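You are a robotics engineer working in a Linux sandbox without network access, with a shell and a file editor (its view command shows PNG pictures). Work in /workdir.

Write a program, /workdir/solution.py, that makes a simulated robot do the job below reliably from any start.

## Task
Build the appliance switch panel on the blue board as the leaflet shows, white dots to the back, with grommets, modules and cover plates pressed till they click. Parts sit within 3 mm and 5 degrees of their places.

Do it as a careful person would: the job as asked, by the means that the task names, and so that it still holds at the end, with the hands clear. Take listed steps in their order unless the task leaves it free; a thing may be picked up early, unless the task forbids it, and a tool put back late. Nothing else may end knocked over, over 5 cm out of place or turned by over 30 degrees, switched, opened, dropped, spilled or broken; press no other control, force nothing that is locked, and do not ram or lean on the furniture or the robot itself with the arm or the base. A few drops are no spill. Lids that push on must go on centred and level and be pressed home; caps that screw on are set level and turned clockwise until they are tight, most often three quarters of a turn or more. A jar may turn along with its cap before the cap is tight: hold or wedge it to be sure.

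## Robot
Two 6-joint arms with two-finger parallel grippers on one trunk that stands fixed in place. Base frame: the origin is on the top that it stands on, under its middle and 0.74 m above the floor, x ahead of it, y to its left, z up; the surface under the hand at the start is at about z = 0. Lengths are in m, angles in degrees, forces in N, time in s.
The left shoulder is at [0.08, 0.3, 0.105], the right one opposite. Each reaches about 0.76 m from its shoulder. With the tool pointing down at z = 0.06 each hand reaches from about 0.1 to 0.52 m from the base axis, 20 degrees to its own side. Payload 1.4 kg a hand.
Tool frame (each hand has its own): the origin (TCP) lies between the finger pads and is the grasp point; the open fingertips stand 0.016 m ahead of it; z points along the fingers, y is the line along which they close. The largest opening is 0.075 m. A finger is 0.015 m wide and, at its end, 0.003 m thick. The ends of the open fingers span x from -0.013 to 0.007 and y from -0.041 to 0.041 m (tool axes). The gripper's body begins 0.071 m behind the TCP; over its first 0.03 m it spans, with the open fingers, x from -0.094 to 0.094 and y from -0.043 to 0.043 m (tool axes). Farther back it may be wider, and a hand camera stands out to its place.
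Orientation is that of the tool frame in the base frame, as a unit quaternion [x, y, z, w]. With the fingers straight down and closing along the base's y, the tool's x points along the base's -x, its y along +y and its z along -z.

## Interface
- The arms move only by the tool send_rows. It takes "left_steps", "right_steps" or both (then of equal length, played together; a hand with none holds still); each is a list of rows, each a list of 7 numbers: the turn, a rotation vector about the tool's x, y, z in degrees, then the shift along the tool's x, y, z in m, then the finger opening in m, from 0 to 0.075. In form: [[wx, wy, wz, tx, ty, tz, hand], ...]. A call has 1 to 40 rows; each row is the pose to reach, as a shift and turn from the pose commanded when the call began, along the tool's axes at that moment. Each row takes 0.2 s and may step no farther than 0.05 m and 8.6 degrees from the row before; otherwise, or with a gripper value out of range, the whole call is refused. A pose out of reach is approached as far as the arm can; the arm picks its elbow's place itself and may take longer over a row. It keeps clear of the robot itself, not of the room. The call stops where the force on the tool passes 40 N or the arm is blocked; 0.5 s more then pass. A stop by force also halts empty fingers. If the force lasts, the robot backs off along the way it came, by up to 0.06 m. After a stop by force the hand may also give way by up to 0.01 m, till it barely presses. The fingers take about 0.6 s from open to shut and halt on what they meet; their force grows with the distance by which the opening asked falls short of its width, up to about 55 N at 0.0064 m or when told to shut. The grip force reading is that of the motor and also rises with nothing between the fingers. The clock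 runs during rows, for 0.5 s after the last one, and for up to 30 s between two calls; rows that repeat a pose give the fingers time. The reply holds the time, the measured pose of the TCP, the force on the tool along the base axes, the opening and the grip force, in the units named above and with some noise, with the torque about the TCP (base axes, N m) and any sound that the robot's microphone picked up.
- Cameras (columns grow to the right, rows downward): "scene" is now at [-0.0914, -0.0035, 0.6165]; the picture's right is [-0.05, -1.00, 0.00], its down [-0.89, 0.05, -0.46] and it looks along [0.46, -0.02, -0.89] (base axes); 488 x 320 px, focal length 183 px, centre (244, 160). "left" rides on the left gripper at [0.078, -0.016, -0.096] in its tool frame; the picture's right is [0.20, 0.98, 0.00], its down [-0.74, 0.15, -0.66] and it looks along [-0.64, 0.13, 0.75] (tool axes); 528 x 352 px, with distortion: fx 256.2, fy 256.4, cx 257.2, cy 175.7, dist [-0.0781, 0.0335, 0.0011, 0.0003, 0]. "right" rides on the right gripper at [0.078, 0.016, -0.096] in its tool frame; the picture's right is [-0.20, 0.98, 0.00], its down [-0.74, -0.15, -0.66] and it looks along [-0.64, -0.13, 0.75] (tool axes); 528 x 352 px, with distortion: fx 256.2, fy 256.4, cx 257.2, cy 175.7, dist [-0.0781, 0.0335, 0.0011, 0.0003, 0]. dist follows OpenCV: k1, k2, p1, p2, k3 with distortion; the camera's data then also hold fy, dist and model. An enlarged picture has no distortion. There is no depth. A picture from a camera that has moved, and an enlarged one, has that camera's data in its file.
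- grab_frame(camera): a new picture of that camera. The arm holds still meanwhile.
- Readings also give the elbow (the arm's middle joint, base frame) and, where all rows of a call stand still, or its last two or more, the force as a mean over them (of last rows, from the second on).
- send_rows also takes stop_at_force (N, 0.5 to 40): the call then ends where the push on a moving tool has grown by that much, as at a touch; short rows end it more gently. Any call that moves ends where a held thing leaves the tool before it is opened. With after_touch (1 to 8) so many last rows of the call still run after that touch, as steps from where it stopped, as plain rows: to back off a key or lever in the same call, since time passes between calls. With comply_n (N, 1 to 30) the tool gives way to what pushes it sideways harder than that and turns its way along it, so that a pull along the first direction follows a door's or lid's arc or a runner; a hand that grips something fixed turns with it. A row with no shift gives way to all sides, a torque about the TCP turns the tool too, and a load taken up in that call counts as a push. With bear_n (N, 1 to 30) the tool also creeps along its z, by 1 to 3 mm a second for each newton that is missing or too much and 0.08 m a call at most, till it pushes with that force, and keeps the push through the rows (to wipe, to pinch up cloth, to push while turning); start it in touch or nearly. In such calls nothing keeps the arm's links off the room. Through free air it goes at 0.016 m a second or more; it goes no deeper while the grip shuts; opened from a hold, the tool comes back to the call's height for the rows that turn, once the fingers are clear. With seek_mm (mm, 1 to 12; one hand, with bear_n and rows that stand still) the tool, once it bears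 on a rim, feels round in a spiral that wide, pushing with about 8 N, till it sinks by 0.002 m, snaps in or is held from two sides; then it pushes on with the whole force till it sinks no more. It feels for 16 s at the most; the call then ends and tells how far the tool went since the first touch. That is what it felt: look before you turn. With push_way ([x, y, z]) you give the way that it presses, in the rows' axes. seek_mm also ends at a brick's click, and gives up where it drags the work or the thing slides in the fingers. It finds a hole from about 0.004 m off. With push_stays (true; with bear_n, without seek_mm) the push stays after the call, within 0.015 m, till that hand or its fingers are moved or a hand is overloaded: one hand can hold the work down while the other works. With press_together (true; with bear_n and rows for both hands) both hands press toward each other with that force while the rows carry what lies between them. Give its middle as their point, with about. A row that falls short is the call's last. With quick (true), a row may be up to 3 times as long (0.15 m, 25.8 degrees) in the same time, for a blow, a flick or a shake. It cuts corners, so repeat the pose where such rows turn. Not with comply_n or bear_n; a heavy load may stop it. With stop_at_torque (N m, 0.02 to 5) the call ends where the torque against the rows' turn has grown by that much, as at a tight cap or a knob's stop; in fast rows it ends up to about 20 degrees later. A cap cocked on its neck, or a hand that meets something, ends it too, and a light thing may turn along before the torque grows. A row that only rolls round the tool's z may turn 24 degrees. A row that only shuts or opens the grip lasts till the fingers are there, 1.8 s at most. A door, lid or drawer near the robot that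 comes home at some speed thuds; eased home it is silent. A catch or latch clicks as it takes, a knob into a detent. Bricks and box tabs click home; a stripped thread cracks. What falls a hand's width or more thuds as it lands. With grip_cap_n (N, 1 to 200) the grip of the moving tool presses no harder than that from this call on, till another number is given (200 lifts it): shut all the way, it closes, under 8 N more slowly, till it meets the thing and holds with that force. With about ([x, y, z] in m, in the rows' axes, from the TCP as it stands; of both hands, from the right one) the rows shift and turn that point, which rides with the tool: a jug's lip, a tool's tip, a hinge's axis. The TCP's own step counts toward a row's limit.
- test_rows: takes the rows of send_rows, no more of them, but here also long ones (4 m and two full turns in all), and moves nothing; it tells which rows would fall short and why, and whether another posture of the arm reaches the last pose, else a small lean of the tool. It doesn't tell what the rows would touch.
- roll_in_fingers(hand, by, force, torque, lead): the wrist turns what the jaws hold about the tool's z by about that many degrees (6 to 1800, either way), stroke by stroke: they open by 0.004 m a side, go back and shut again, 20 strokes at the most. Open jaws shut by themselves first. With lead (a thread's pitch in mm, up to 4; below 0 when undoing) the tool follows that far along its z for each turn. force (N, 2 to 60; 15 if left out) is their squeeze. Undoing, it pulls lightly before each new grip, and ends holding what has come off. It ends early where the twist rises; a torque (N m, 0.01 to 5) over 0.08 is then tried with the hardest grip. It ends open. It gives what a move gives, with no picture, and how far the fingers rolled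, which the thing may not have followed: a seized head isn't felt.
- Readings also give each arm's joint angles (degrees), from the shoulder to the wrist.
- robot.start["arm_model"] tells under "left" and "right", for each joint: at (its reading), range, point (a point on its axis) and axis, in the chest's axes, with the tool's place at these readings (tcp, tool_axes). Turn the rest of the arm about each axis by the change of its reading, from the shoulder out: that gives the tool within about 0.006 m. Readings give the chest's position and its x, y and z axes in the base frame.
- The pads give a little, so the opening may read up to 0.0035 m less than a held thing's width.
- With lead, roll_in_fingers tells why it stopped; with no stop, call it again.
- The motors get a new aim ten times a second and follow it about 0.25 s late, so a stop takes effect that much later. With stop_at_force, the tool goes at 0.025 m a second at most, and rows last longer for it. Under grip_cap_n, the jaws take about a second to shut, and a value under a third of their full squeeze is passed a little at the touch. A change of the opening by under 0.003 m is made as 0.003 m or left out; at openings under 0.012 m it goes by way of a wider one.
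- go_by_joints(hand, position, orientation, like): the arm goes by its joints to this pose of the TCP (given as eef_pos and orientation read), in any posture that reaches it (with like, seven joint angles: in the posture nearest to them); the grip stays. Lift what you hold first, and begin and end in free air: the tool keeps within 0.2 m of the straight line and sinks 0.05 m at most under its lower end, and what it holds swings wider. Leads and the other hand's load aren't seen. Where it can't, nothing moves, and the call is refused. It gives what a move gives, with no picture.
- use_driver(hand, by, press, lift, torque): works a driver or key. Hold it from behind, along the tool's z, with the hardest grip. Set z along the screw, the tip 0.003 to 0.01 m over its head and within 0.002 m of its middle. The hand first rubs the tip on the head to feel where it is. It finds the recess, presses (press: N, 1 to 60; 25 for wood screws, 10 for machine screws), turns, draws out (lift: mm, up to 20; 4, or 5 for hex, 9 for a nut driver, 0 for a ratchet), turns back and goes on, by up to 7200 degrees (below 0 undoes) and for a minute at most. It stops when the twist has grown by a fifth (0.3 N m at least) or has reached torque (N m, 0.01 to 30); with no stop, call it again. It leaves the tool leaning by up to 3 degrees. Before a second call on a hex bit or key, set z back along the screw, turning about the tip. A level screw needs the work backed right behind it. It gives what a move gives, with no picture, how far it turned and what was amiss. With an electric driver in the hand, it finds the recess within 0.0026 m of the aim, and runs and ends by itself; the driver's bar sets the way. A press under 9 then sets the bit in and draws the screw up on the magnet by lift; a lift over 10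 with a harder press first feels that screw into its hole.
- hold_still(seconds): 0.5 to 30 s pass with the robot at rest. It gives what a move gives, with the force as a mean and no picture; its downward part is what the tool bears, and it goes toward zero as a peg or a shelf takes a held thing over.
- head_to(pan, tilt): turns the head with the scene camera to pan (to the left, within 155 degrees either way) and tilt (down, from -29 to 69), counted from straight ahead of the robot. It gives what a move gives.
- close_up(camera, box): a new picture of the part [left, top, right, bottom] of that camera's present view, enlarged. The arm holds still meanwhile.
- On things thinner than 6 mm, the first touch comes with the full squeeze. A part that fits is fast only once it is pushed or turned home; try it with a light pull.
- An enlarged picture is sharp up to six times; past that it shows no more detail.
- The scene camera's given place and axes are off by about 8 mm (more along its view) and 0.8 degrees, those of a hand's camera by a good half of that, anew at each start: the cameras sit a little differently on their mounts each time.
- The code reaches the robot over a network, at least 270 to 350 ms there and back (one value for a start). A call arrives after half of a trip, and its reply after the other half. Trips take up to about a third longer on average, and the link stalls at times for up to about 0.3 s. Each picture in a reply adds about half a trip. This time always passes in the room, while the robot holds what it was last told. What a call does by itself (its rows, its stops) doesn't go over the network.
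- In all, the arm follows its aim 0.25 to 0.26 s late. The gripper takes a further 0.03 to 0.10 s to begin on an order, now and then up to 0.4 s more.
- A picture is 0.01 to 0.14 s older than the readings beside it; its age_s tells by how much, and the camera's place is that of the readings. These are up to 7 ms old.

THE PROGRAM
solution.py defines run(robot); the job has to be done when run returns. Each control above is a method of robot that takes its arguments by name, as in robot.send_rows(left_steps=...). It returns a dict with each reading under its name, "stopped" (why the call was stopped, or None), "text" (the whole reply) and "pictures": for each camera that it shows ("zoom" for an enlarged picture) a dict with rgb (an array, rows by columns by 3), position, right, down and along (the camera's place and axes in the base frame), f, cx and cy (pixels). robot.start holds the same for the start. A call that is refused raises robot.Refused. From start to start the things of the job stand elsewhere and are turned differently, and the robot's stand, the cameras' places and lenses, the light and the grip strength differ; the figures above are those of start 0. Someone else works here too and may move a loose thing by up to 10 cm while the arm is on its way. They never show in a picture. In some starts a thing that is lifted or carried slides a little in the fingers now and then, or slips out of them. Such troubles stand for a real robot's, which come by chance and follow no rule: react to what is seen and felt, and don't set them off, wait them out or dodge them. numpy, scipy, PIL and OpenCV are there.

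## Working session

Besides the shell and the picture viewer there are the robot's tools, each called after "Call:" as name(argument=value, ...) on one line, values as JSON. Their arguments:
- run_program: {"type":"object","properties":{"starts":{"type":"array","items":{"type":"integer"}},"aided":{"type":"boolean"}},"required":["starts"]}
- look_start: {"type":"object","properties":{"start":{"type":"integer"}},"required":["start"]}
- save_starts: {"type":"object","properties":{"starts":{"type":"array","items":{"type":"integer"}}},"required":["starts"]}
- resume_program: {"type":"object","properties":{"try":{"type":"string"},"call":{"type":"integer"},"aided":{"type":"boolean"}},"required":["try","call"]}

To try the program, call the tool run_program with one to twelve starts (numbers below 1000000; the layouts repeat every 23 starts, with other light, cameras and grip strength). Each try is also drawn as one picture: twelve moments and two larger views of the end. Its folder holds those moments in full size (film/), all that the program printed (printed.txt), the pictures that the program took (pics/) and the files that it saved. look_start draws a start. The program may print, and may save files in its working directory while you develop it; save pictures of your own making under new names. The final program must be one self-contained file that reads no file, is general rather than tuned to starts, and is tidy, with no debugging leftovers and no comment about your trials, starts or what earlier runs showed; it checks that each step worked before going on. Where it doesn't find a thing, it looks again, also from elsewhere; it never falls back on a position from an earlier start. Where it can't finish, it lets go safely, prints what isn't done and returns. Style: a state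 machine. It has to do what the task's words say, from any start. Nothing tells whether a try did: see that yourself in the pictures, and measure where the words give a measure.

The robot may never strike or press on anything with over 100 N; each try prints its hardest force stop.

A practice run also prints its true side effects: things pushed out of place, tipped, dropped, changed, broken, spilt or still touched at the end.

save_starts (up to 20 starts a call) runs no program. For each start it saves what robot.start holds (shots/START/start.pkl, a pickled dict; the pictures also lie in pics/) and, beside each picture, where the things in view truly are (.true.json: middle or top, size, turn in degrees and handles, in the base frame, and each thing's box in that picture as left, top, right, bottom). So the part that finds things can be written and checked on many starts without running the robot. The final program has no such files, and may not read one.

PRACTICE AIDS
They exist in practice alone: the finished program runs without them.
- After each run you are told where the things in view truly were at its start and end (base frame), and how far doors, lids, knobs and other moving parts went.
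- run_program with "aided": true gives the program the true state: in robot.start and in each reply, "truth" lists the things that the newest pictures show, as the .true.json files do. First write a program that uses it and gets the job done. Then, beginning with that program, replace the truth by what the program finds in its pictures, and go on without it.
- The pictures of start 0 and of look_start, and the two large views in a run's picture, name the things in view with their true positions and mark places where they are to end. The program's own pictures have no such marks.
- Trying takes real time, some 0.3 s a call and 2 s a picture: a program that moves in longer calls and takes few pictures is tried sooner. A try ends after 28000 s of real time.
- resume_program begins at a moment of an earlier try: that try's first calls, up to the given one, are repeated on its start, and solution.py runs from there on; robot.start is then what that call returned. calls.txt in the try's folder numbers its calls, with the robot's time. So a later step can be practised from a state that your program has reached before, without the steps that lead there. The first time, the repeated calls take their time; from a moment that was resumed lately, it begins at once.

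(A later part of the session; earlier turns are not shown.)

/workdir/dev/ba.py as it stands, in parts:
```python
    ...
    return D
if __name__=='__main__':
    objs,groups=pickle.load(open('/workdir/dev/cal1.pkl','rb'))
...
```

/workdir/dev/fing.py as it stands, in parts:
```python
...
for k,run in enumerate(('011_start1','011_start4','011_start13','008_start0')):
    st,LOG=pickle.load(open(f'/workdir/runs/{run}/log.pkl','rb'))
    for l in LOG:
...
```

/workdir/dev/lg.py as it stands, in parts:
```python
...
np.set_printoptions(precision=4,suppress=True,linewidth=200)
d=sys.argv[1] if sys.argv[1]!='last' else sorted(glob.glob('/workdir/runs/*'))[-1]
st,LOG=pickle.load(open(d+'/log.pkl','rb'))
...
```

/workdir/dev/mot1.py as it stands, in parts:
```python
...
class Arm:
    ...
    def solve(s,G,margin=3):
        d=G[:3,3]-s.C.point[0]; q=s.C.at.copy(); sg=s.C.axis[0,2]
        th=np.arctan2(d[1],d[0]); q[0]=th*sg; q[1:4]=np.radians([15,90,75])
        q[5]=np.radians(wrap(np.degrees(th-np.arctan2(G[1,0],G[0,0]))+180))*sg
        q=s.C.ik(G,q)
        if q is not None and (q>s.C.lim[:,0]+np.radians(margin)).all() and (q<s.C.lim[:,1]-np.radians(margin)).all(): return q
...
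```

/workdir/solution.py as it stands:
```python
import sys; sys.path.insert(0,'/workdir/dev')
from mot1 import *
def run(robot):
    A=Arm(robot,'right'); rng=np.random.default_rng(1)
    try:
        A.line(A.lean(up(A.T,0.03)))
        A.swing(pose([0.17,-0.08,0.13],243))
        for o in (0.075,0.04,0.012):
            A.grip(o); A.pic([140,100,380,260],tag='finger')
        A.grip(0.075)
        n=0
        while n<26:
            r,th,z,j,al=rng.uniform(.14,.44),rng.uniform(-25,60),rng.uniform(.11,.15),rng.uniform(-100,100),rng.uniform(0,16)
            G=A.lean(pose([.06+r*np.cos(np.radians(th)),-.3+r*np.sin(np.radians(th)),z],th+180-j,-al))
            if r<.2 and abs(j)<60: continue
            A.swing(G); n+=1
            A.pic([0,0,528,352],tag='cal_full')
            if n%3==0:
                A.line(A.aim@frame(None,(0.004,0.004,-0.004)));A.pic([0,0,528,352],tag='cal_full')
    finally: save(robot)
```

View /workdir/pics/m.png

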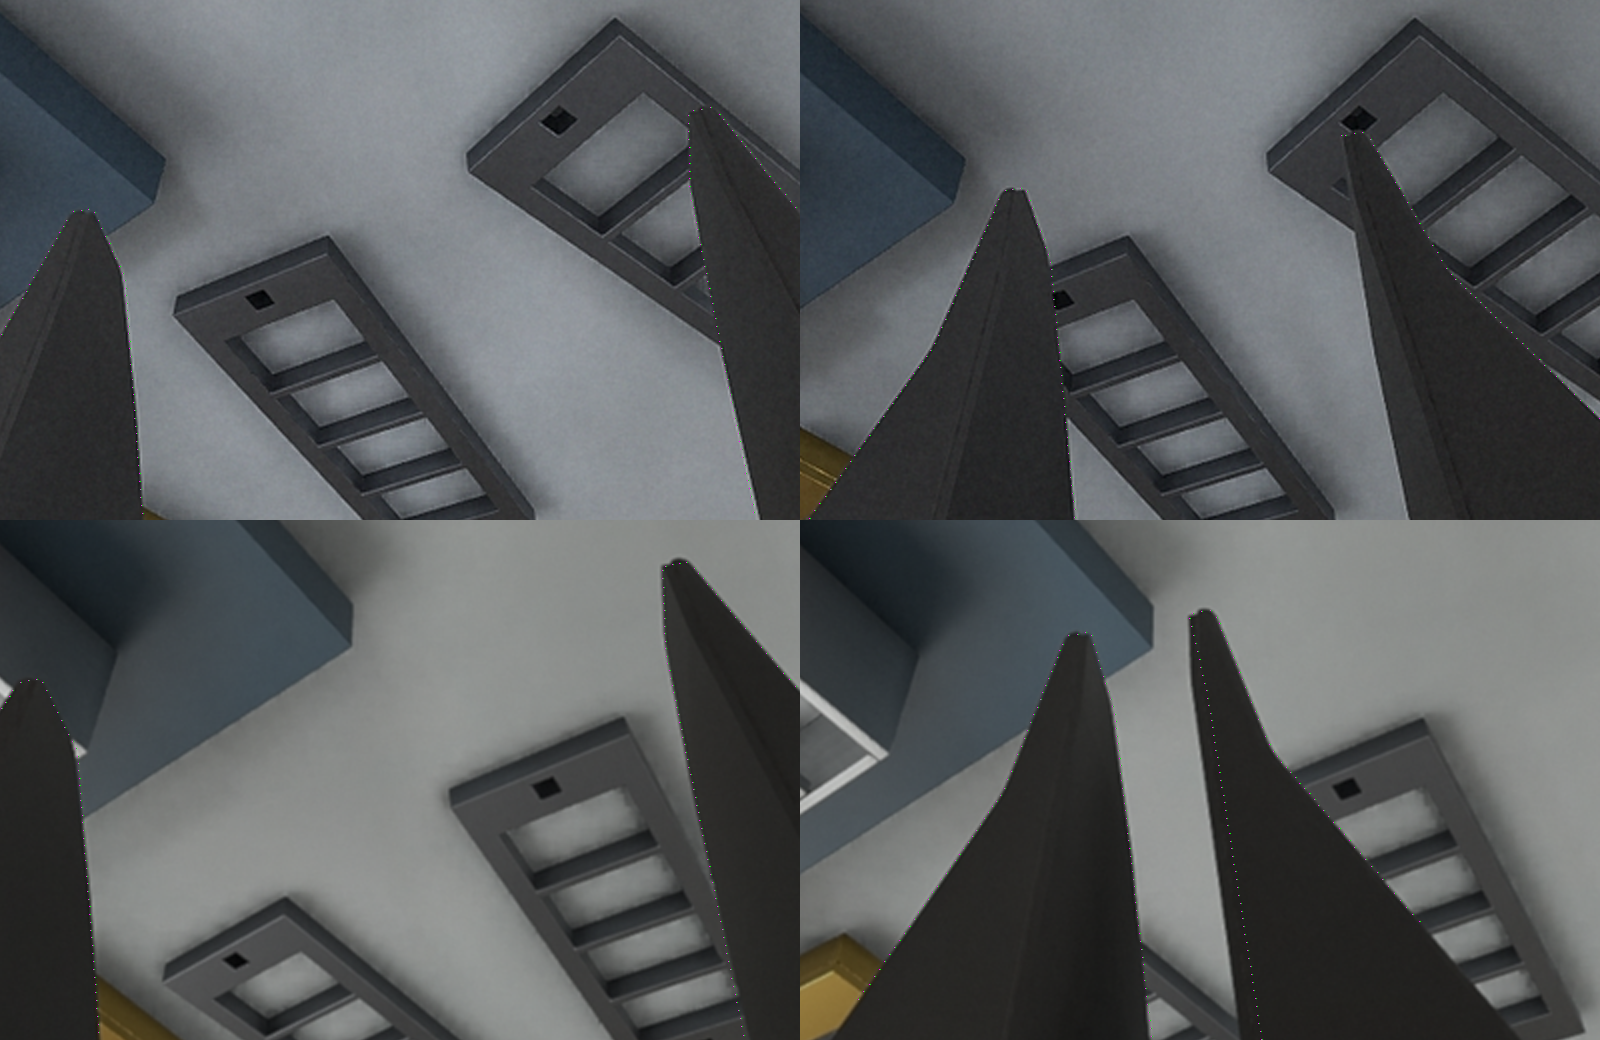

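```bash
mkdir -p /workdir/src && cd /workdir/src && cat > 00_head.py <<'E'
"""Builds the appliance switch panel on the blue board.

The hand camera finds the board and the parts by their edges. One Kalman filter
holds their poses together with the errors of the arm and its camera. A state
machine (Job) takes each part in the leaflet's order, lines it up over its place
by sight, presses it home and checks that it sits.

Lengths are in mm and angles in radians, unless a name or a function says degrees.
A pose is a 4 x 4 matrix; a twist is a rotation vector followed by a shift.
"""
import itertools
from collections import namedtuple

import cv2
import numpy as np
from scipy.spatial import ConvexHull
from scipy.spatial.transform import Rotation

DEG = np.pi / 180
E
cat > 10_geometry.py <<'E'
# ---------------------------------------------------------------- geometry

inv = np.linalg.inv
norm = np.linalg.norm


def frame(axes=None, origin=(0, 0, 0)):
    pose = np.eye(4)
    pose[:3, 3] = origin
    if axes is not None:
        pose[:3, :3] = axes
    return pose


def shift(x=0.0, y=0.0, z=0.0):
    return frame(origin=(x, y, z))


def rotation(vector):
    return cv2.Rodrigues(np.asarray(vector, float))[0]


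def turn(x=0.0, y=0.0, z=0.0):
    """The pose turned by this rotation vector, in degrees."""
    return frame(rotation(np.radians([x, y, z])))


def from_twist(twist):
    return frame(rotation(twist[:3]), twist[3:])


def to_twist(pose):
    return np.r_[Rotation.from_matrix(pose[:3, :3]).as_rotvec(), pose[:3, 3]]


def adjoint(pose):
    """Carries a twist from the axes of this pose to the axes it is given in."""
    axes = pose[:3, :3]
    return np.block([[axes, 0 * axes], [np.cross(pose[:3, 3], axes.T).T, axes]])


def apply(pose, points):
    return points @ pose[:3, :3].T + pose[:3, 3]


def raised(pose, height):
    return shift(z=height) @ pose


def heading(pose):
    """The direction of the pose's x axis from above, in degrees."""
    return np.arctan2(pose[1, 0], pose[0, 0]) / DEG


def apart(first, second):
    """The distance and the angle in degrees between two poses."""
    twist = to_twist(inv(first) @ second)
    return norm(twist[3:]), norm(twist[:3]) / DEG


def spread(tilt, yaw, across, up):
    """Standard deviations of a twist, from degrees and mm."""
    return np.array([tilt * DEG, tilt * DEG, yaw * DEG, across, across, up])
E
cat > 20_shapes.py <<'E'
# ---------------------------------------------------------------- shapes

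class Shape:
    """The edges of a thing and the convex solids that hide what lies behind it.

    Its x axis points right and its y axis to the back; z = 0 is its underside.
    """

    def __init__(self):
        self.edges = np.zeros((0, 2, 3))
        self.solids = []
        self.corners = np.zeros((0, 3))

    def path(self, *points):
        self.edges = np.r_[self.edges, np.stack([points[:-1], points[1:]], 1)]
        return self

    def rect(self, width, length, z, x=0.0, y=0.0):
        points = rectangle(width, length, z, x, y)
        return self.path(*points, points[0])

    def ring(self, diameter, z, x=0.0, y=0.0):
        points = circle(diameter, z, x, y)
        return self.path(*points, points[0])

    def solid(self, *rings):
        points = np.concatenate(rings)
        self.solids.append(np.unique(ConvexHull(points).equations.round(6), axis=0))
        self.corners = np.r_[self.corners, points]
        return self

    def box(self, width, length, low, high, x=0.0, y=0.0):
        return self.solid(rectangle(width, length, low, x, y), rectangle(width, length, high, x, y))

    def outline(self, width, length, low, high, y=0.0):
        for foot in rectangle(width, length, low, 0, y):
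            self.path(foot, foot + (0, 0, high - low))
        return self.rect(width, length, low, y=y).rect(width, length, high, y=y)

    def block(self, width, length, low, high):
        return self.outline(width, length, low, high).box(width, length, low, high)

    def walls(self, outer, inner, low, high, y=0.0):
        for side in (-1, 1):
            self.box((outer[0] - inner[0]) / 2, outer[1], low, high, side * (outer[0] + inner[0]) / 4, y)
            self.box(outer[0], (outer[1] - inner[1]) / 2, low, high, 0, y + side * (outer[1] + inner[1]) / 4)
        return self

    def hides(self, points, eye):
        """Which points can't be seen from the eye; both are in this shape's axes."""
        hidden = np.zeros(len(points), bool)
        for planes in self.solids:
            depth = -0.12 - points @ planes[:, :3].T - planes[:, 3]
            slope = (eye - points) @ planes[:, :3].T + 1e-9
            enter = np.where(slope < 0, depth / slope, 0).max(1)
            leave = np.where(slope > 0, depth / slope, 1).min(1)
            hidden |= np.maximum(enter, 0) < np.minimum(leave, 1)
        return hidden

    def distance(self, points):
        """About how far each point lies outside the shape."""
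        return np.min([(points @ planes[:, :3].T + planes[:, 3]).max(1) for planes in self.solids], 0)


def rectangle(width, length, z, x=0.0, y=0.0):
    return np.array([(x + i * width / 2, y + j * length / 2, z) for i, j in ((-1, -1), (1, -1), (1, 1), (-1, 1))])


def circle(diameter, z, x=0.0, y=0.0, count=24):
    angle = np.arange(count) * 2 * np.pi / count
    radius = diameter / 2 * (1 + (np.pi / count) ** 2 / 3)
    return np.c_[x + radius * np.cos(angle), y + radius * np.sin(angle), np.full(count, z)]


PLATE_TOP, BOX_FLOOR, BOX_RIM = 20.9, 23.7, 55.5
BACK, FRONT = 40.0, -40.0
COLUMNS = (-42.0, -14.0, 14.0, 42.0)
YOKE_TOP, FLANGE_LOW, FLANGE_TOP = 8.0, 20.3, 23.0


def board_shape():
    shape = Shape().block(200, 220, 0, PLATE_TOP).rect(69, 20, PLATE_TOP, y=-94.2)
    for y in (BACK, FRONT):
        shape.outline(140, 56, PLATE_TOP, BOX_RIM, y).rect(134.6, 50.6, BOX_RIM, y=y).ring(19.9, BOX_FLOOR, y=y)
        shape.walls((140, 56), (134.6, 50.6), PLATE_TOP, BOX_RIM, y)
        for side in (-1, 1):
            shape.rect(9.2, 13.8, BOX_RIM, side * 62.9, y).box(4, 4, BOX_RIM, 66, side * 63.6, y)
    for x in COLUMNS:
        shape.rect(26.3, 14.3, PLATE_TOP, x, 96.5)
    return shape


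def yoke_shape():
    shape = Shape().outline(140, 50, 0, YOKE_TOP).walls((140, 50), (109.5, 36.3), 0, YOKE_TOP)
    for x in COLUMNS:
        shape.rect(25.5, 36.3, YOKE_TOP, x).rect(25.5, 36.3, 0, x)
    for x in (-28, 0, 28):
        shape.box(2.5, 37, 0, YOKE_TOP, x)
    return shape.rect(6, 6, YOKE_TOP, -63.6).rect(6, 6, YOKE_TOP, 63.6)


def module_shape(head, top):
    shape = Shape().block(23.55, 34.6, 2.5, FLANGE_LOW).block(26.7, 42.1, FLANGE_LOW, FLANGE_TOP)
    return shape.box(20.5, 31.6, 0, 2.5).block(*head, FLANGE_TOP, top)


def grommet_shape():
    shape = Shape().ring(27, 15).ring(27, 6).ring(11.2, 15).ring(18.5, 2)
    return shape.solid(circle(26.8, 6), circle(26.8, 15)).solid(circle(18.3, 0), circle(18.3, 6))


def cover_shape():
    shape = Shape().outline(152, 59, 0, 16).rect(112.8, 40, 16).rect(112.8, 40, 13)
    return shape.walls((152, 59), (112.8, 40), 13, 16).walls((152, 59), (146, 53), 0, 16)


SHAPES = {
    'board': board_shape(),
    'grommet': grommet_shape(),
    'yoke': yoke_shape(),
    'switch': module_shape((23.7, 35.4), 30.4).block(19.7, 31.1, 30.4, 37.4).ring(7.2, 37.4, y=9),
    'blank': module_shape((23.5, 35.6), 34.8),
    'fuse': module_shape((23.9, 35.9), 35).rect(15.25, 26.25, 35),
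    'carrier': Shape().block(13.9, 24.5, 1.7, 12.6).box(11, 21.5, 0, 1.7).block(18.5, 28.3, 12.6, 22),
    'cover': cover_shape(),
}

FINGERTIP = 16.0
FINGER_SECTIONS = ((FINGERTIP, -5.8, 3.0), (-10.6, -27.5, 7.6), (-71, -77, 33.0))     # z, far x, thickness


def hand_shape(opening, camera):
    """The fingers at this opening, the gripper's body and the camera, in the tool's axes."""
    shape = Shape()
    for side in (-1, 1):
        rings = [np.array([(x, side * (opening / 2 + y), z) for x in (6.2, far) for y in (0, thick)])
                 for z, far, thick in FINGER_SECTIONS]
        shape.solid(rings[0], rings[1]).solid(rings[1], rings[2])
        tip, knee, root = rings
        shape.path(knee[1] + 0.4 * (root[1] - knee[1]), knee[1], tip[1], tip[0], tip[2],
                   knee[2] + 0.3 * (root[2] - knee[2]))
    shape.box(100, 100, -110, -71, x=-15)
    return shape.solid(apply(camera, rectangle(46, 46, -26)), apply(camera, rectangle(46, 46, -1)))
E
cat > 30_vision.py <<'E'
# ---------------------------------------------------------------- vision

Match = namedtuple('Match', 'pose twist cov support share')
GUESSES = np.random.default_rng(0).normal(size=(3000, 6)) * np.linspace(0, 1.4, 3000)[:, None] ** 0.5


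class View:
    """An undistorted picture. Poses are in the camera's axes here."""

    def __init__(self, picture):
        self.rgb = picture['rgb']
        self.focal = picture['f']
        self.centre = np.array([picture['cx'], picture['cy']]) - 0.5
        self.size = np.array(self.rgb.shape[1::-1])
        self.image = cv2.GaussianBlur(16 * np.sqrt(self.rgb.astype(np.float32) + 8), (0, 0), 0.7)

    def project(self, points):
        return self.centre + self.focal * points[..., :2] / np.maximum(points[..., 2:], 1)

    def shows(self, points, scene):
        """Which points lie in the picture, with none of the scene's (shape, pose) before them."""
        pixels = self.project(points)
        seen = ((pixels > 3) & (pixels < self.size - 4)).all(1) & (points[:, 2] > 20)
        for shape, pose in scene:
            outline = self.project(apply(pose, shape.corners))
            near = seen & ((pixels > outline.min(0)) & (pixels < outline.max(0))).all(1)
            if near.any():
                back = inv(pose)
                seen[near] = ~shape.hides(apply(back, points[near]), back[:3, 3])
        return seen

    def samples(self, shape, pose, scene):
        """Points on the edges in sight, the edges' normals in the picture, and the share that is in sight."""
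        ends = apply(pose, shape.edges)
        gap = max(4.0, 1.2 * self.focal / max(pose[2, 3], 50))
        length = norm(self.project(ends[:, 1]) - self.project(ends[:, 0]), axis=1)
        count = np.floor(np.minimum(length / gap, 200) + np.arange(len(ends)) * 0.618 % 1).astype(int)
        edge = np.repeat(np.arange(len(ends)), count)
        along = (np.arange(len(edge)) - np.repeat(np.cumsum(count) - count, count) + 0.5) / count[edge]
        direction = ends[edge, 1] - ends[edge, 0]
        points = ends[edge, 0] + direction * along[:, None]
        back = inv(pose)
        facing = ~shape.hides(apply(back, points), back[:3, 3])
        points, direction = points[facing], direction[facing]
        seen = self.shows(points, scene)
        tangent = self.project(points + 1e-3 * direction) - self.project(points)
        tangent /= norm(tangent, axis=1, keepdims=True) + 1e-12
        return points[seen], (tangent[:, ::-1] * (-1, 1))[seen], seen.sum() / max(len(seen), 1)

    def slopes(self, points, normals, pose):
        """How far each edge point moves along its normal, in pixels, with a twist of the thing."""
        depth = points[:, 2:]
        push = np.c_[normals, -(normals * points[:, :2] / depth).sum(1)] * self.focal / depth @ pose[:3, :3]
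        return np.c_[np.cross(apply(inv(pose), points), push), push]

    def contrast(self, points, normals, reach):
        """The offsets along each normal, in half pixels, and the picture's contrast across it there."""
        offsets = np.arange(-2 * reach - 2, 2 * reach + 3) / 2
        profile = 0
        for aside in (-1.5, 0, 1.5):
            middle = self.project(points) + aside * normals[:, ::-1] * (1, -1)
            grid = (middle[:, None] + offsets[:, None] * normals[:, None]).astype(np.float32)
            profile = profile + cv2.remap(self.image, grid, None, cv2.INTER_CUBIC, borderMode=cv2.BORDER_REPLICATE)
        return offsets[1:-1], np.sqrt(((profile[:, 2:] - profile[:, :-2]) ** 2).mean(2)) / 3

    def edges(self, points, normals, reach):
        """The offsets of the contrast's peaks along each normal, and how clear each is (0 to 1)."""
        offsets, contrast = self.contrast(points, normals, reach)
        left, middle, right = contrast[:, :-2], contrast[:, 1:-1], contrast[:, 2:]
        peak = (middle > left) & (middle >= right)
        fine = 0.25 * (left - right) / np.minimum(left + right - 2 * middle, -1e-6)
        return offsets[1:-1] + fine * peak, peak * middle ** 2 / (middle ** 2 + 10)

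    def guess(self, shape, pose, cov, scene):
        """The pose within this uncertainty whose edges fall best on the picture's."""
        points, normals, _ = self.samples(shape, pose, scene)
        if len(points) < 12:
            return pose
        some = slice(None, None, len(points) // 250 + 1)
        twists = GUESSES @ np.linalg.cholesky(cov).T
        moves = self.slopes(points[some], normals[some], pose) @ twists.T
        reach = int(min(3 * moves.std() + 4, 80))
        _, clear = self.edges(points[some], normals[some], reach)
        blur = max(2.0, 0.4 * moves.std())
        clear = cv2.dilate(clear.astype(np.float32), np.ones((1, int(blur) | 1), np.uint8))
        clear = np.pad(cv2.GaussianBlur(clear, (0, 1), blur / 2), ((0, 0), (1, 1)))
        index = np.clip(np.rint(2 * moves).astype(int) + 2 * reach + 1, 0, clear.shape[1] - 1)
        score = np.take_along_axis(clear, index, 1).mean(0) - 0.004 * (GUESSES ** 2).sum(1)
        return pose @ from_twist(twists[score.argmax()])

    def match(self, shape, expected, cov, scene):
        """Fits the shape's edges to the picture, near the expected pose.

        Gives the pose, what the edges alone say (a twist from that pose and its
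        covariance), how well the picture supports them and the share of them in sight.
        """
        cov = cov + np.diag(spread(0.1, 0.1, 0.15, 0.15) ** 2)
        pose = self.guess(shape, expected, cov, scene)
        for width in (1.2, 0.8, 0.5, 0.35):
            points, normals, share = self.samples(shape, pose, scene)
            if len(points) < 12:
                return Match(pose, None, None, 0.0, 0.0)
            width = max(width * self.focal / points[:, 2].mean(), 0.7)
            offsets, clear = self.edges(points, normals, int(3 * width + 2))
            slopes = self.slopes(points, normals, pose)
            prior = to_twist(inv(pose) @ expected)
            twist = np.zeros(6)
            for _ in range(4):
                weight = clear * np.exp(-0.5 * ((offsets - (slopes @ twist)[:, None]) / width) ** 2)
                support = weight.max(1).mean()
                weight /= (weight.sum(1, keepdims=True) + 0.15) * 4 * width ** 2
                info = slopes.T @ (slopes * weight.sum(1, keepdims=True))
                pull = slopes.T @ (weight * offsets).sum(1)
                twist = np.linalg.solve(info + inv(cov), pull + np.linalg.solve(cov, prior))
            pose = pose @ from_twist(twist)
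        alone = inv(info + np.diag(spread(30, 30, 50, 50) ** -2))
        return Match(pose, alone @ (pull - info @ twist), alone, support, share)

    def colour(self, points):
        """The median colour at these points."""
        x, y = np.clip(np.rint(self.project(points)).astype(int), 0, self.size - 1).T
        return np.median(self.rgb[y, x], 0)
E
cat > 40_belief.py <<'E'
# ---------------------------------------------------------------- belief

class Belief:
    """A Kalman filter over all uncertain poses and arm errors."""

    def __init__(self):
        self.cov = np.zeros((0, 0))
        self.owners = []

    def add(self, deviations, correct):
        """Takes on new unknowns; correct(change) is called with each change of them."""
        slot = slice(len(self.cov), len(self.cov) + len(deviations))
        self.cov = np.pad(self.cov, (0, len(deviations)))
        self.owners.append((slot, correct))
        self.loosen(slot, deviations)
        return slot

    def loosen(self, slot, deviations):
        self.cov[slot, slot] += np.diag(deviations ** 2)

    def reset(self, slot, deviations):
        self.cov[slot, :] = self.cov[:, slot] = 0
        self.loosen(slot, deviations)

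    def update(self, slopes, surprise, noise):
        gain = self.cov @ slopes.T @ inv(slopes @ self.cov @ slopes.T + noise)
        self.cov -= gain @ slopes @ self.cov
        self.cov = (self.cov + self.cov.T) / 2
        change = gain @ surprise
        for slot, correct in self.owners:
            correct(change[slot])


class Body:
    """Something at an uncertain offset from its parent; with no parent, from the base frame."""

    def __init__(self, belief, parent, offset, deviations):
        self.belief, self.parent, self.offset = belief, parent, offset
        self.slot = belief.add(deviations, self.correct)

    def correct(self, twist):
        self.offset = self.offset @ from_twist(twist)

    def attach(self, parent, offset, deviations):
        self.parent, self.offset = parent, offset
        self.belief.reset(self.slot, deviations)

    @property
    def pose(self):
        return self.offset if self.parent is None else self.parent.pose @ self.offset

    def slopes(self):
        """The twist of this body for a change in each of the filter's unknowns."""
        if self.parent is None:
            slopes = np.zeros((6, len(self.belief.cov)))
        else:
            slopes = adjoint(inv(self.offset)) @ self.parent.slopes()
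        slopes[:, self.slot] += np.eye(6)
        return slopes

    def seen_from(self, camera):
        """Its pose in the camera's axes, that pose's slopes and its covariance."""
        pose = inv(camera.pose) @ self.pose
        slopes = self.slopes() - adjoint(inv(pose)) @ camera.slopes()
        return pose, slopes, slopes @ self.belief.cov @ slopes.T

    def observe(self, camera, match):
        pose, slopes, _ = self.seen_from(camera)
        surprise = to_twist(inv(pose) @ match.pose) + match.twist
        self.belief.update(slopes, surprise, match.cov + np.diag(spread(0.15, 0.1, 0.1, 0.1) ** 2))
E
```

```text
(no output)
```

```bash
cd /workdir/src && python3 - <<'E'
s=open('40_belief.py').read()
s=s.replace('''    def reset(self, slot, deviations):
        self.cov[slot, :] = self.cov[:, slot] = 0
        self.loosen(slot, deviations)
''','''    def fade(self, slot, deviations, keep=0.0):
        """Forgets all but a share of what is known of these unknowns."""
        self.cov[slot, :] *= keep
        self.cov[:, slot] *= keep
        self.loosen(slot, deviations * np.sqrt(1 - keep ** 2))
''').replace('self.belief.reset(','self.belief.fade(')
open('40_belief.py','w').write(s)
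E
cat > 50_arm.py <<'E'
# ---------------------------------------------------------------- arm

JOINTS = [0, 1, 3, 4, 5, 6]
FRICTION = 0.2 * DEG        # how far a joint trails its command
PLAY = 0.12 * DEG           # how far the first joint trails its reading
WOBBLE = spread(0.12, 0.12, 0.5, 0.5)
WIDE_OPEN = 75.0
PICTURE = (528, 352)


class Setback(Exception):
    """A step didn't work out; the job has to look and choose anew."""


def camera_reading(picture):
    axes = Rotation.from_matrix(np.c_[picture['right'], picture['down'], picture['along']])
    return frame(axes.as_matrix(), 1e3 * np.asarray(picture['position']))


class Linkage:
    """An arm's kinematics as read, and as they truly are with the errors learnt so far."""

    def __init__(self, start, side, belief):
        model, chest = start['arm_model'][side], np.array(start['chest position'])
        self.zero = np.radians(model['at'])[JOINTS]
        self.limits = np.radians(model['range'])[JOINTS]
        self.axes = np.array(model['axis'])[JOINTS]
        self.axes /= norm(self.axes, axis=1, keepdims=True)
        self.points = 1e3 * (np.array(model['point'])[JOINTS] + chest)
        self.base = self.points[0] * (1, 1, 0)
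        self.home = frame(Rotation.from_matrix(np.transpose(model['tool_axes'])).as_matrix(), 1e3 * (model['tcp'] + chest))
        self.errors = np.zeros((4, 6))      # joint offsets, sag for each mm of lever, base twist, tool twist
        deviations = np.r_[[1.5 * DEG] * 6, [0.003 * DEG] * 6, spread(0.7, 0.3, 4, 4), spread(0.7, 0.7, 2, 2)]
        self.belief, self.slot = belief, belief.add(deviations, self.correct)
        self.joints = self.zero
        self.play = np.zeros(6)

    def correct(self, change):
        self.errors += change.reshape(4, 6)

    def as_read(self, joints):
        """The tool's pose, and its twist for a turn of each joint."""
        pose, axes, points = np.eye(4), [], []
        for axis, point, angle in zip(self.axes, self.points, joints - self.zero):
            axes.append(pose[:3, :3] @ axis)
            points.append(apply(pose, point))
            turned = rotation(axis * angle)
            pose = pose @ frame(turned, point - turned @ point)
        pose = pose @ self.home
        return pose, np.c_[axes @ pose[:3, :3], np.cross(axes, pose[:3, 3] - points) @ pose[:3, :3]].T

    def levers(self, joints):
        """The lever of the hand's weight about each joint."""
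        pose, slopes = self.as_read(joints)
        return -pose[2, :3] @ (slopes[3:] + np.cross(slopes[:3].T, (0, 0, -100)).T)

    def truly(self, joints):
        offsets, sag, base, tool = self.errors
        pose, slopes = self.as_read(joints + offsets + sag * self.levers(joints))
        return shift(*self.base) @ from_twist(base) @ shift(*-self.base) @ pose @ from_twist(tool), slopes

    @property
    def pose(self):
        return self.truly(self.joints - self.play)[0]

    def slopes(self):
        pose, by_joint = self.truly(self.joints)
        slopes = np.zeros((6, len(self.belief.cov)))
        by_base = adjoint(inv(pose) @ shift(*self.base))
        slopes[:, self.slot] = np.c_[by_joint, by_joint * self.levers(self.joints), by_base, np.eye(6)]
        return slopes

    @staticmethod
    def invert(model, goal, joints):
        for _ in range(16):
            pose, slopes = model(joints)
            error = to_twist(inv(pose) @ goal)
            if np.abs(error * (100, 100, 100, 1, 1, 1)).max() < 0.01:
                return joints
            step = np.linalg.lstsq(slopes, error, rcond=None)[0]
            joints = joints + step * min(1, 0.5 / np.abs(step).max())
        return None

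    def solve(self, goal, margin=3):
        """The joint readings that put the tool at this pose, or None if it is out of reach."""
        offset = goal[:3, 3] - self.base
        bearing = np.arctan2(offset[1], offset[0]) / DEG
        roll = (bearing - heading(goal)) % 360 - 180
        joints = self.invert(self.truly, goal, np.radians([bearing, 15, 90, 60, 90, roll]))
        if joints is not None and (np.abs(joints - self.limits.mean(1)) < np.ptp(self.limits, axis=1) / 2 - margin * DEG).all():
            return joints
        return None

    def solve_leaning(self, goal):
        """As solve, with the fingers leaning outward as far as the reach demands."""
        axis = np.cross(goal[:3, 3] - self.base, (0, 0, 1))
        for lean in range(0, 50, 3):
            joints = self.solve(frame(rotation(axis / norm(axis) * lean * DEG) @ goal[:3, :3], goal[:3, 3]))
            if joints is not None:
                return joints
        return None


class Arm:
    """One arm with its gripper and camera."""

    def __init__(self, robot, side, belief):
        self.robot, self.side, self.belief = robot, side, belief
        self.linkage = Linkage(robot.start, side, belief)
        self.hand = Body(belief, self.linkage, np.eye(4), WOBBLE)
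        self.reply = robot.start
        self.aim = self.reading
        self.linkage.joints = self.linkage.invert(self.linkage.as_read, self.aim, self.linkage.zero)
        self.mount = inv(self.aim) @ camera_reading(robot.start['pictures'][side])
        self.camera = Body(belief, self.hand, self.mount, spread(0.6, 0.6, 5, 5))
        self.lens = View(robot.start['pictures'][side])
        self.asked = WIDE_OPEN

    @property
    def reading(self):
        axes = Rotation.from_quat(self.reply[self.side + '_orientation']).as_matrix()
        return frame(axes, 1e3 * np.array(self.reply[self.side + '_eef_pos']))

    @property
    def opening(self):
        return 1e3 * self.reply[self.side + '_opening']

    @property
    def joints(self):
        return self.linkage.joints

    def shape(self, opening=None):
        return hand_shape(self.opening if opening is None else opening, self.camera.offset)

    def note(self, reading):
        """Takes in a new reading of the tool's pose."""
        linkage = self.linkage
        joints = linkage.invert(linkage.as_read, reading, np.radians(self.reply[self.side + '_joint angles'])[JOINTS])
        moved = joints - linkage.joints
        linkage.joints = joints
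        linkage.play[0] = np.clip(linkage.play[0] + moved[0], -PLAY, PLAY)
        keep = np.exp(-np.abs(moved).max() / (6 * DEG))
        self.hand.offset = from_twist(keep * to_twist(self.hand.offset))
        self.belief.fade(self.hand.slot, WOBBLE, keep)

    def rows(self, poses):
        twists = [to_twist(inv(self.aim) @ pose) for pose in poses]
        return {self.side + '_steps': [np.r_[twist[:3] / DEG, twist[3:] / 1e3, self.asked / 1e3].tolist() for twist in twists]}

    def send(self, poses, **options):
        """Runs through these poses, as read. True if nothing stopped it."""
        for first in range(0, len(poses), 40):
            batch = poses[first:first + 40]
            self.reply = self.robot.send_rows(**self.rows(batch), **options)
            self.note(self.reading)
            if self.reply['stopped'] or 'out of reach' in self.reply['text']:
                self.aim = self.reading
                return False
            self.aim = batch[-1]
        return True

    def commanded(self):
        return self.linkage.invert(self.linkage.as_read, self.aim, self.joints)

    def follow(self, path, pace=35.0, **options):
        """Goes through these joint readings, by at most pace mm a row."""
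        poses = []
        for start, end in itertools.pairwise([self.commanded(), *path]):
            for count in itertools.count(1):
                leg = [self.linkage.as_read(joints)[0] for joints in np.linspace(start, end, count + 1)]
                if all((np.array(apart(*pair)) < (pace, 8)).all() for pair in itertools.pairwise(leg)):
                    break
            poses += leg[1:]
        return self.send(poses, **options)

    def move(self, goal, pace=8.0, **options):
        """Takes the hand straight to a pose nearby, allowing for the joints' friction and play."""
        start, ahead = self.hand.pose, inv(self.hand.offset)
        twist = to_twist(inv(start) @ goal)
        count = int(max(norm(twist[3:]) / pace, norm(twist[:3]) / (5 * DEG))) + 1
        lag, play, joints, path = self.commanded() - self.joints, self.linkage.play.copy(), self.joints - self.linkage.play, []
        for share in np.arange(1, count + 1) / count:
            reached = self.linkage.invert(self.linkage.truly, start @ from_twist(share * twist) @ ahead, joints)
            if reached is None:
                raise Setback('the hand cannot reach its place')
            way = np.sign(reached - joints) * (np.abs(reached - joints) > 0.04 * DEG)
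            lag = np.where(way == 0, lag, way * np.maximum(way * lag, FRICTION))
            play[0] = way[0] * PLAY or play[0]
            joints = np.where(way == 0, joints, reached)
            path.append(joints + play + lag)
        return self.follow(path, **options)

    def grip(self, opening, **options):
        self.asked = min(opening, WIDE_OPEN)
        return self.send([self.aim] * 2, **options)

    def snap(self, points=None):
        """A picture, enlarged to show these points if any are given."""
        size = np.array(PICTURE)
        middle, zoom = size / 2, 1
        if points is not None:
            pixels = np.clip(self.lens.project(apply(inv(self.camera.pose), points)), 0, size)
            zoom = np.clip((size / (np.ptp(pixels, axis=0) + 24)).min(), 1, 4)
            middle = np.clip((pixels.min(0) + pixels.max(0)) / 2, size / zoom / 2, size - size / zoom / 2)
        box = np.rint(np.r_[middle - size / zoom / 2, middle + size / zoom / 2]).astype(int).tolist()
        picture = self.robot.close_up(camera=self.side, box=box)['pictures']['zoom']
        self.note(camera_reading(picture) @ inv(self.mount))
        return View(picture)

    def calibrate(self):
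        """Finds where the camera sits on the hand, from the open fingers in its picture."""
        self.grip(WIDE_OPEN)
        fingers = self.shape()
        view = self.snap(apply(self.hand.pose, fingers.edges.reshape(-1, 3)))
        for _ in range(2):
            pose, _, cov = self.hand.seen_from(self.camera)
            match = view.match(fingers, pose, cov, [])
            if match.support < 0.6:
                return False
            self.hand.observe(self.camera, match)
        return True
E
cd /workdir && cat > dev/build.py <<'E'
"""build.py [extra dev files...]: concatenates src/*.py (+ extras) into solution.py; always writes dev/core.py"""
import sys,glob
core='\n\n'.join(open(f).read() for f in sorted(glob.glob('/workdir/src/*.py')))
open('/workdir/dev/core.py','w').write(core)
open('/workdir/solution.py','w').write(core+''.join('\n\n'+open('/workdir/dev/'+f).read() for f in sys.argv[1:]))
E
cat > dev/rec.py <<'E'
import pickle as _pk, time as _time
np.set_printoptions(precision=2,suppress=True,linewidth=200)
class Rec:
    """records every call"""
    def __init__(s,robot): s._r=robot; s.start=robot.start; s.log=[]; s.Refused=robot.Refused; s.tag=''
    def __getattr__(s,n):
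        def f(**k):
            r=getattr(s._r,n)(**k); s.log.append((n,k,r,s.tag))
            ex=[x for x in r.get('text','').split('\n') if x and not x.startswith(('left_','right_','chest','head','clock','left joints','right joints'))]
            if ex and n not in('close_up','grab_frame','test_rows'): print('   >>',len(s.log),n,' | '.join(ex)[:400])
            return r
        return f
    def save(s): _pk.dump((s.start,s.log),open('log.pkl','wb'))
E
cat > dev/t1.py <<'E'
import sys,pickle; sys.path.insert(0,'/workdir/dev')
from core import *
np.set_printoptions(precision=1,suppress=True,linewidth=200)
class R: pass
r=R(); r.start=pickle.load(open('/workdir/shots/0/start.pkl','rb'))
A=Arm(r,'right',Belief()); L=A.linkage
def hand_pose(x,y,z,psi,al=0): return shift(x,y,z)@turn(z=psi)@turn(x=180)@turn(y=-al)
for j in ([0,-10,100,70,90,90],[0,-10,100,70,60,90],[0,-10,100,70,120,90],[0,-10,100,70,60,-90],[0,-10,100,70,120,-90],[0,-10,80,85,60,-90],[0,-25,100,85,60,-90],[0,-25,100,85,120,90],[0,10,60,85,120,90],[0,10,70,85,120,90],[0,-40,110,88,125,90],[0,-30,110,88,90,0]):
    T=L.as_read(np.radians(j))[0]; C=T@A.mount
    hit=lambda u,v:(lambda d:(C[:3,3]-d*C[2,3]/d[2])[:2]-L.base[:2])(C[:3,:3]@[u,v,1])
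    print(j,T[:3,3]-L.base,C[:3,3]-L.base,C[:3,2]*100,hit(-1,-.68),hit(1,-.68),hit(-1,.1),hit(1,.1))
print(heading(hand_pose(0,0,0,270,20)),hand_pose(0,0,0,270,20)@A.mount)
import time; t=time.time(); print(np.degrees(L.solve(hand_pose(350,-130,90,270,20))),time.time()-t)
E
python3 dev/build.py && python3 dev/t1.py
```

```text
[0, -10, 100, 70, 90, 90] [301.4  44.1 199.3] [283.9 121.8 295.6] [ 13.4 -64.3 -75.4] [176.3 134.3] [764.   -4.1] [ 48.5 -25.3] [1112.6 -626.4]
[0, -10, 100, 70, 60, 90] [286.2 121.4 241. ] [259.9 140.5 361.6] [ 20.9 -17.9 -96.1] [ 91.5 323.4] [841.9 275.8] [ 26.5 109.8] [843.9 -90. ]
[0, -10, 100, 70, 120, 90] [301.3 -45.  199.6] [301.6  70.5 247.1] [ -1.1 -93.4 -35.8] [195.4 -29.5] [ 900.7 -380.6] [ -29.  -206.5] [-1015.8  1883. ]
[0, -10, 100, 70, 60, -90] [301.3  45.  199.6] [270.5 -70.5 235.8] [ 23.8  93.4 -26.7] [738.8 124.4] [147.4 114.7] [-3901.3 -2875.3] [-148.3  579.5]
[0, -10, 100, 70, 120, -90] [ 286.2 -121.3  241. ] [ 228.8 -140.5  350.3] [ 45.8  17.9 -87.1] [ 979.3 -520.3] [ 114.1 -213.3] [1363.9  -55.7] [113.5 -16.7]
[0, -10, 80, 85, 60, -90] [285.3  45.  287.8] [251.5 -70.5 321.2] [ 26.   93.4 -24.5] [1057.5  252. ] [118.  171.6] [-1967.9 -1575.8] [-217.9  698.7]
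[0, -25, 100, 85, 60, -90] [211.7  45.  240.2] [180.9 -70.5 276.5] [ 23.8  93.4 -26.7] [729.9 158. ] [ 36.5 146.6] [-4709.5 -3358.5] [-310.1  691.4]
[0, -25, 100, 85, 120, 90] [211.7 -45.  240.2] [211.9  70.5 287.8] [ -1.1 -93.4 -35.8] [ 88.3 -45.9] [ 909.5 -454.7] [-173.  -252.1] [-1322.   2180.9]
[0, 10, 60, 85, 120, 90] [377.1 -45.  287.8] [373.1  70.5 335.2] [  2.  -93.4 -35.7] [262.6 -60.7] [1441.7 -709. ] [  -2.  -267.2] [-825.4 1753.4]
[0, 10, 70, 85, 120, 90] [358.9 -45.  234.9] [363.3  70.5 282.3] [ -4.2 -93.4 -35.5] [211.6 -48.6] [ 907.5 -356.2] [ -92.3 -289.3] [-2502.9  3964.9]
[0, -40, 110, 88, 125, 90] [148.3 -59.3 229.2] [150.7  59.7 267.2] [ -2.9 -95.9 -28.1] [ 39.1 -69.2] [ 991.9 -633. ] [-224.6 -265. ] [-607.3 1167.4]
[0, -30, 110, 88, 90, 0] [125.7   0.  191.2] [ 29.7  16.5 269.3] [ 78.6 -13.2 -60.5] [  72.5 -212. ] [172.3 248.6] [ 336.6 -518.5] [610.7 480.5]
-90.00000000000001 [[  -1.     0.2    0.1  -16.5]
 [   0.2    0.5    0.9 -106. ]
 [   0.1    0.9   -0.5   64. ]
 [   0.     0.     0.     1. ]]
[ 28.   10.  100.8  59.5  72.4 -60.5] 0.003369569778442383
```

```bash
cd /workdir && cat > dev/e1.py <<'E'
def run(robot):
    robot=Rec(robot)
    try:
        B=Belief(); A=Arm(robot,'right',B); Lf=Arm(robot,'left',B)
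        q=np.radians([0,-30,110,75,90,0]); q[0]=Lf.joints[0]
        Lf.follow([q,np.radians([25,-30,110,75,90,0])])
        first=True
        for j in ([35,-10,100,70,60,90],[30,15,65,80,60,90],[15,-30,110,80,60,90],[-5,5,80,78,60,90],[-35,-10,100,70,60,90],[-25,-35,115,85,120,-90],[5,5,80,78,120,-90],[35,-10,100,70,120,-90],[70,5,80,78,120,-90]):
            q=np.radians(j); p=q.copy(); p[0]=A.joints[0]
            A.follow([p,q] if first else [q])
            if first:
                robot.tag='finger'; print(A.calibrate(),to_twist(inv(A.mount)@A.camera.offset)*([1/DEG]*3+[1]*3)); first=False
            robot.tag='wide'; A.snap()
        robot.tag='leaflet'
        robot.head_to(pan=-10,tilt=35); p=robot.grab_frame(camera='scene')['pictures']['scene']
        A.follow([np.radians([-20,-30,110,75,90,0])])
        d=np.array([.66,-.15,.13])-p['position']; u=p['cx']+p['f']*(d@p['right'])/(d@p['along']); v=p['cy']+p['f']*(d@p['down'])/(d@p['along']); w=p['f']*.33
        robot.close_up(camera='scene',box=[int(u-w),int(v-w*.66),int(u+w),int(v+w*.66)])
    finally: robot.save()
E
python3 dev/build.py rec.py e1.py
```

```text
(no output)
```

Call:
run_program(starts=[0,4], aided=true)

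```text
start 0: the program ran to its end; ended at 44 s after 25 calls; force stops 0; side effects: none; picture: runs/012_start0/film.png
truly, at the start (base frame, m): blue mounting board middle [0.323, -0.138, 0.033], turned -93.0 degrees; grid yoke middle [0.131, 0.005, 0.004], turned -109.0 degrees; grid yoke middle [0.287, 0.116, 0.004], turned -114.0 degrees; brown fuse carrier middle [0.158, -0.27, 0.011], turned -90.0 degrees; black fuse carrier middle [0.151, -0.201, 0.011], turned -94.0 degrees; red fuse carrier middle [0.227, -0.284, 0.011], turned -89.0 degrees; brass cover plate middle [0.406, 0.078, 0.008], turned -84.0 degrees; cable grommet middle [0.5, -0.19, 0.008], turned -88.0 degrees; brass cover plate middle [0.496, 0.121, 0.008], turned -90.0 degrees; red switch module middle [0.401, -0.344, 0.019], turned -95.0 degrees; green switch module middle [0.293, -0.283, 0.019], turned -110.0 degrees; blue switch module middle [0.475, -0.418, 0.019], turned -118.0 degrees; yellow switch module middle [0.286, -0.397, 0.019], turned -88.0 degrees; grey blank module middle [0.405, -0.278, 0.018], turned -84.0 degrees; white fuse module middle [0.336, -0.347, 0.018], turned -92.0 degrees; white fuse module middle [0.373, -0.428, 0.018], turned -101.0 degrees
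truly, at the end (base frame, m): blue mounting board middle [0.323, -0.138, 0.033], turned -93.0 degrees; grid yoke middle [0.131, 0.005, 0.004], turned -109.0 degrees; grid yoke middle [0.287, 0.116, 0.004], turned -114.0 degrees; brown fuse carrier middle [0.158, -0.27, 0.011], turned -90.0 degrees; black fuse carrier middle [0.151, -0.201, 0.011], turned -94.0 degrees; red fuse carrier middle [0.227, -0.284, 0.011], turned -89.0 degrees; brass cover plate middle [0.406, 0.078, 0.008], turned -84.0 degrees; cable grommet middle [0.5, -0.19, 0.008], turned -88.0 degrees; brass cover plate middle [0.496, 0.121, 0.008], turned -90.0 degrees; red switch module middle [0.401, -0.344, 0.019], turned -95.0 degrees; green switch module middle [0.293, -0.283, 0.019], turned -110.0 degrees; blue switch module middle [0.475, -0.418, 0.019], turned -118.0 degrees; yellow switch module middle [0.286, -0.397, 0.019], turned -88.0 degrees; grey blank module middle [0.405, -0.278, 0.018], turned -84.0 degrees; white fuse module middle [0.336, -0.347, 0.018], turned -92.0 degrees; white fuse module middle [0.373, -0.428, 0.018], turned -101.0 degrees
False [-0. -0.  0. -0. -0.  0.]

start 4: the program ran to its end; ended at 47 s after 25 calls; force stops 0; side effects: none; picture: runs/012_start4/film.png
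truly, at the start (base frame, m): blue mounting board middle [0.362, -0.135, 0.033], turned -89.0 degrees; grid yoke middle [0.173, -0.013, 0.004], turned -126.0 degrees; grid yoke middle [0.308, 0.063, 0.004], turned -76.0 degrees; black fuse carrier middle [0.114, -0.177, 0.011], turned -93.0 degrees; red fuse carrier middle [0.172, -0.343, 0.011], turned -126.0 degrees; cable grommet middle [0.24, -0.445, 0.008], turned -113.0 degrees; brass cover plate middle [0.405, 0.1, 0.008], turned -97.0 degrees; cable grommet middle [0.474, -0.297, 0.008], turned -105.0 degrees; brass cover plate middle [0.49, 0.075, 0.008], turned -90.0 degrees; red switch module middle [0.413, -0.342, 0.019], turned -110.0 degrees; green switch module middle [0.194, -0.212, 0.019], turned -91.0 degrees; blue switch module middle [0.479, -0.443, 0.019], turned -73.0 degrees; yellow switch module middle [0.324, -0.391, 0.019], turned -95.0 degrees; grey blank module middle [0.386, -0.277, 0.018], turned -85.0 degrees; white fuse module middle [0.315, -0.336, 0.018], turned -61.0 degrees; white fuse module middle [0.4, -0.419, 0.018], turned -96.0 degrees
truly, at the end (base frame, m): blue mounting board middle [0.362, -0.135, 0.033], turned -89.0 degrees; grid yoke middle [0.173, -0.013, 0.004], turned -126.0 degrees; grid yoke middle [0.308, 0.063, 0.004], turned -76.0 degrees; brown fuse carrier middle [0.146, -0.406, 0.011], turned -93.0 degrees; black fuse carrier middle [0.114, -0.177, 0.011], turned -93.0 degrees; red fuse carrier middle [0.172, -0.343, 0.011], turned -126.0 degrees; cable grommet middle [0.24, -0.445, 0.008], turned -113.0 degrees; brass cover plate middle [0.405, 0.1, 0.008], turned -97.0 degrees; cable grommet middle [0.474, -0.297, 0.008], turned -105.0 degrees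; brass cover plate middle [0.49, 0.075, 0.008], turned -90.0 degrees; red switch module middle [0.413, -0.342, 0.019], turned -110.0 degrees; green switch module middle [0.194, -0.212, 0.019], turned -91.0 degrees; blue switch module middle [0.479, -0.443, 0.019], turned -73.0 degrees; yellow switch module middle [0.324, -0.391, 0.019], turned -95.0 degrees; grey blank module middle [0.386, -0.277, 0.018], turned -85.0 degrees; white fuse module middle [0.315, -0.336, 0.018], turned -61.0 degrees
True [ 0.46 -0.12  0.04  0.99 -3.55  3.79]
```

```bash
cd /workdir && cat > dev/sh.py <<'E'
"""sh.py run cols scale [tags or indices or a:b] -> pics/m.png"""
import sys,pickle,glob,numpy as np,cv2
from PIL import Image
def load(d):
    d=sorted(glob.glob('/workdir/runs/*'))[-1] if d=='last' else '/workdir/runs/'+d
    return pickle.load(open(d+'/log.pkl','rb'))
def mont(ims,cols,k=1,out='m'):
    w,h=int(528*k),int(352*k); M=np.zeros((h*((len(ims)+cols-1)//cols),w*cols,3),np.uint8)
    for i,m in enumerate(ims): M[i//cols*h:][:h,i%cols*w:][:,:w]=cv2.resize(m,(w,h),interpolation=cv2.INTER_AREA if m.shape[1]>w else cv2.INTER_CUBIC)
    Image.fromarray(M).save(f'/workdir/pics/{out}.png')
if __name__=='__main__':
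    st,L=load(sys.argv[1]); sel=sys.argv[4:]; ims=[]
    for i,(n,k,r,tag) in enumerate(L):
        if n in('close_up','grab_frame') and(tag in sel or str(i) in sel or any(':' in s and int(s.split(':')[0])<=i<int(s.split(':')[1]) for s in sel)):
            m=list(r['pictures'].values())[0]['rgb'].copy(); cv2.putText(m,str(i),(4,22),0,.7,(255,0,255),2); ims.append(m)
    mont(ims,int(sys.argv[2]),float(sys.argv[3])); print(len(ims))
E
python3 dev/sh.py 012_start0 3 1 finger wide leaflet
```

```text
12
```

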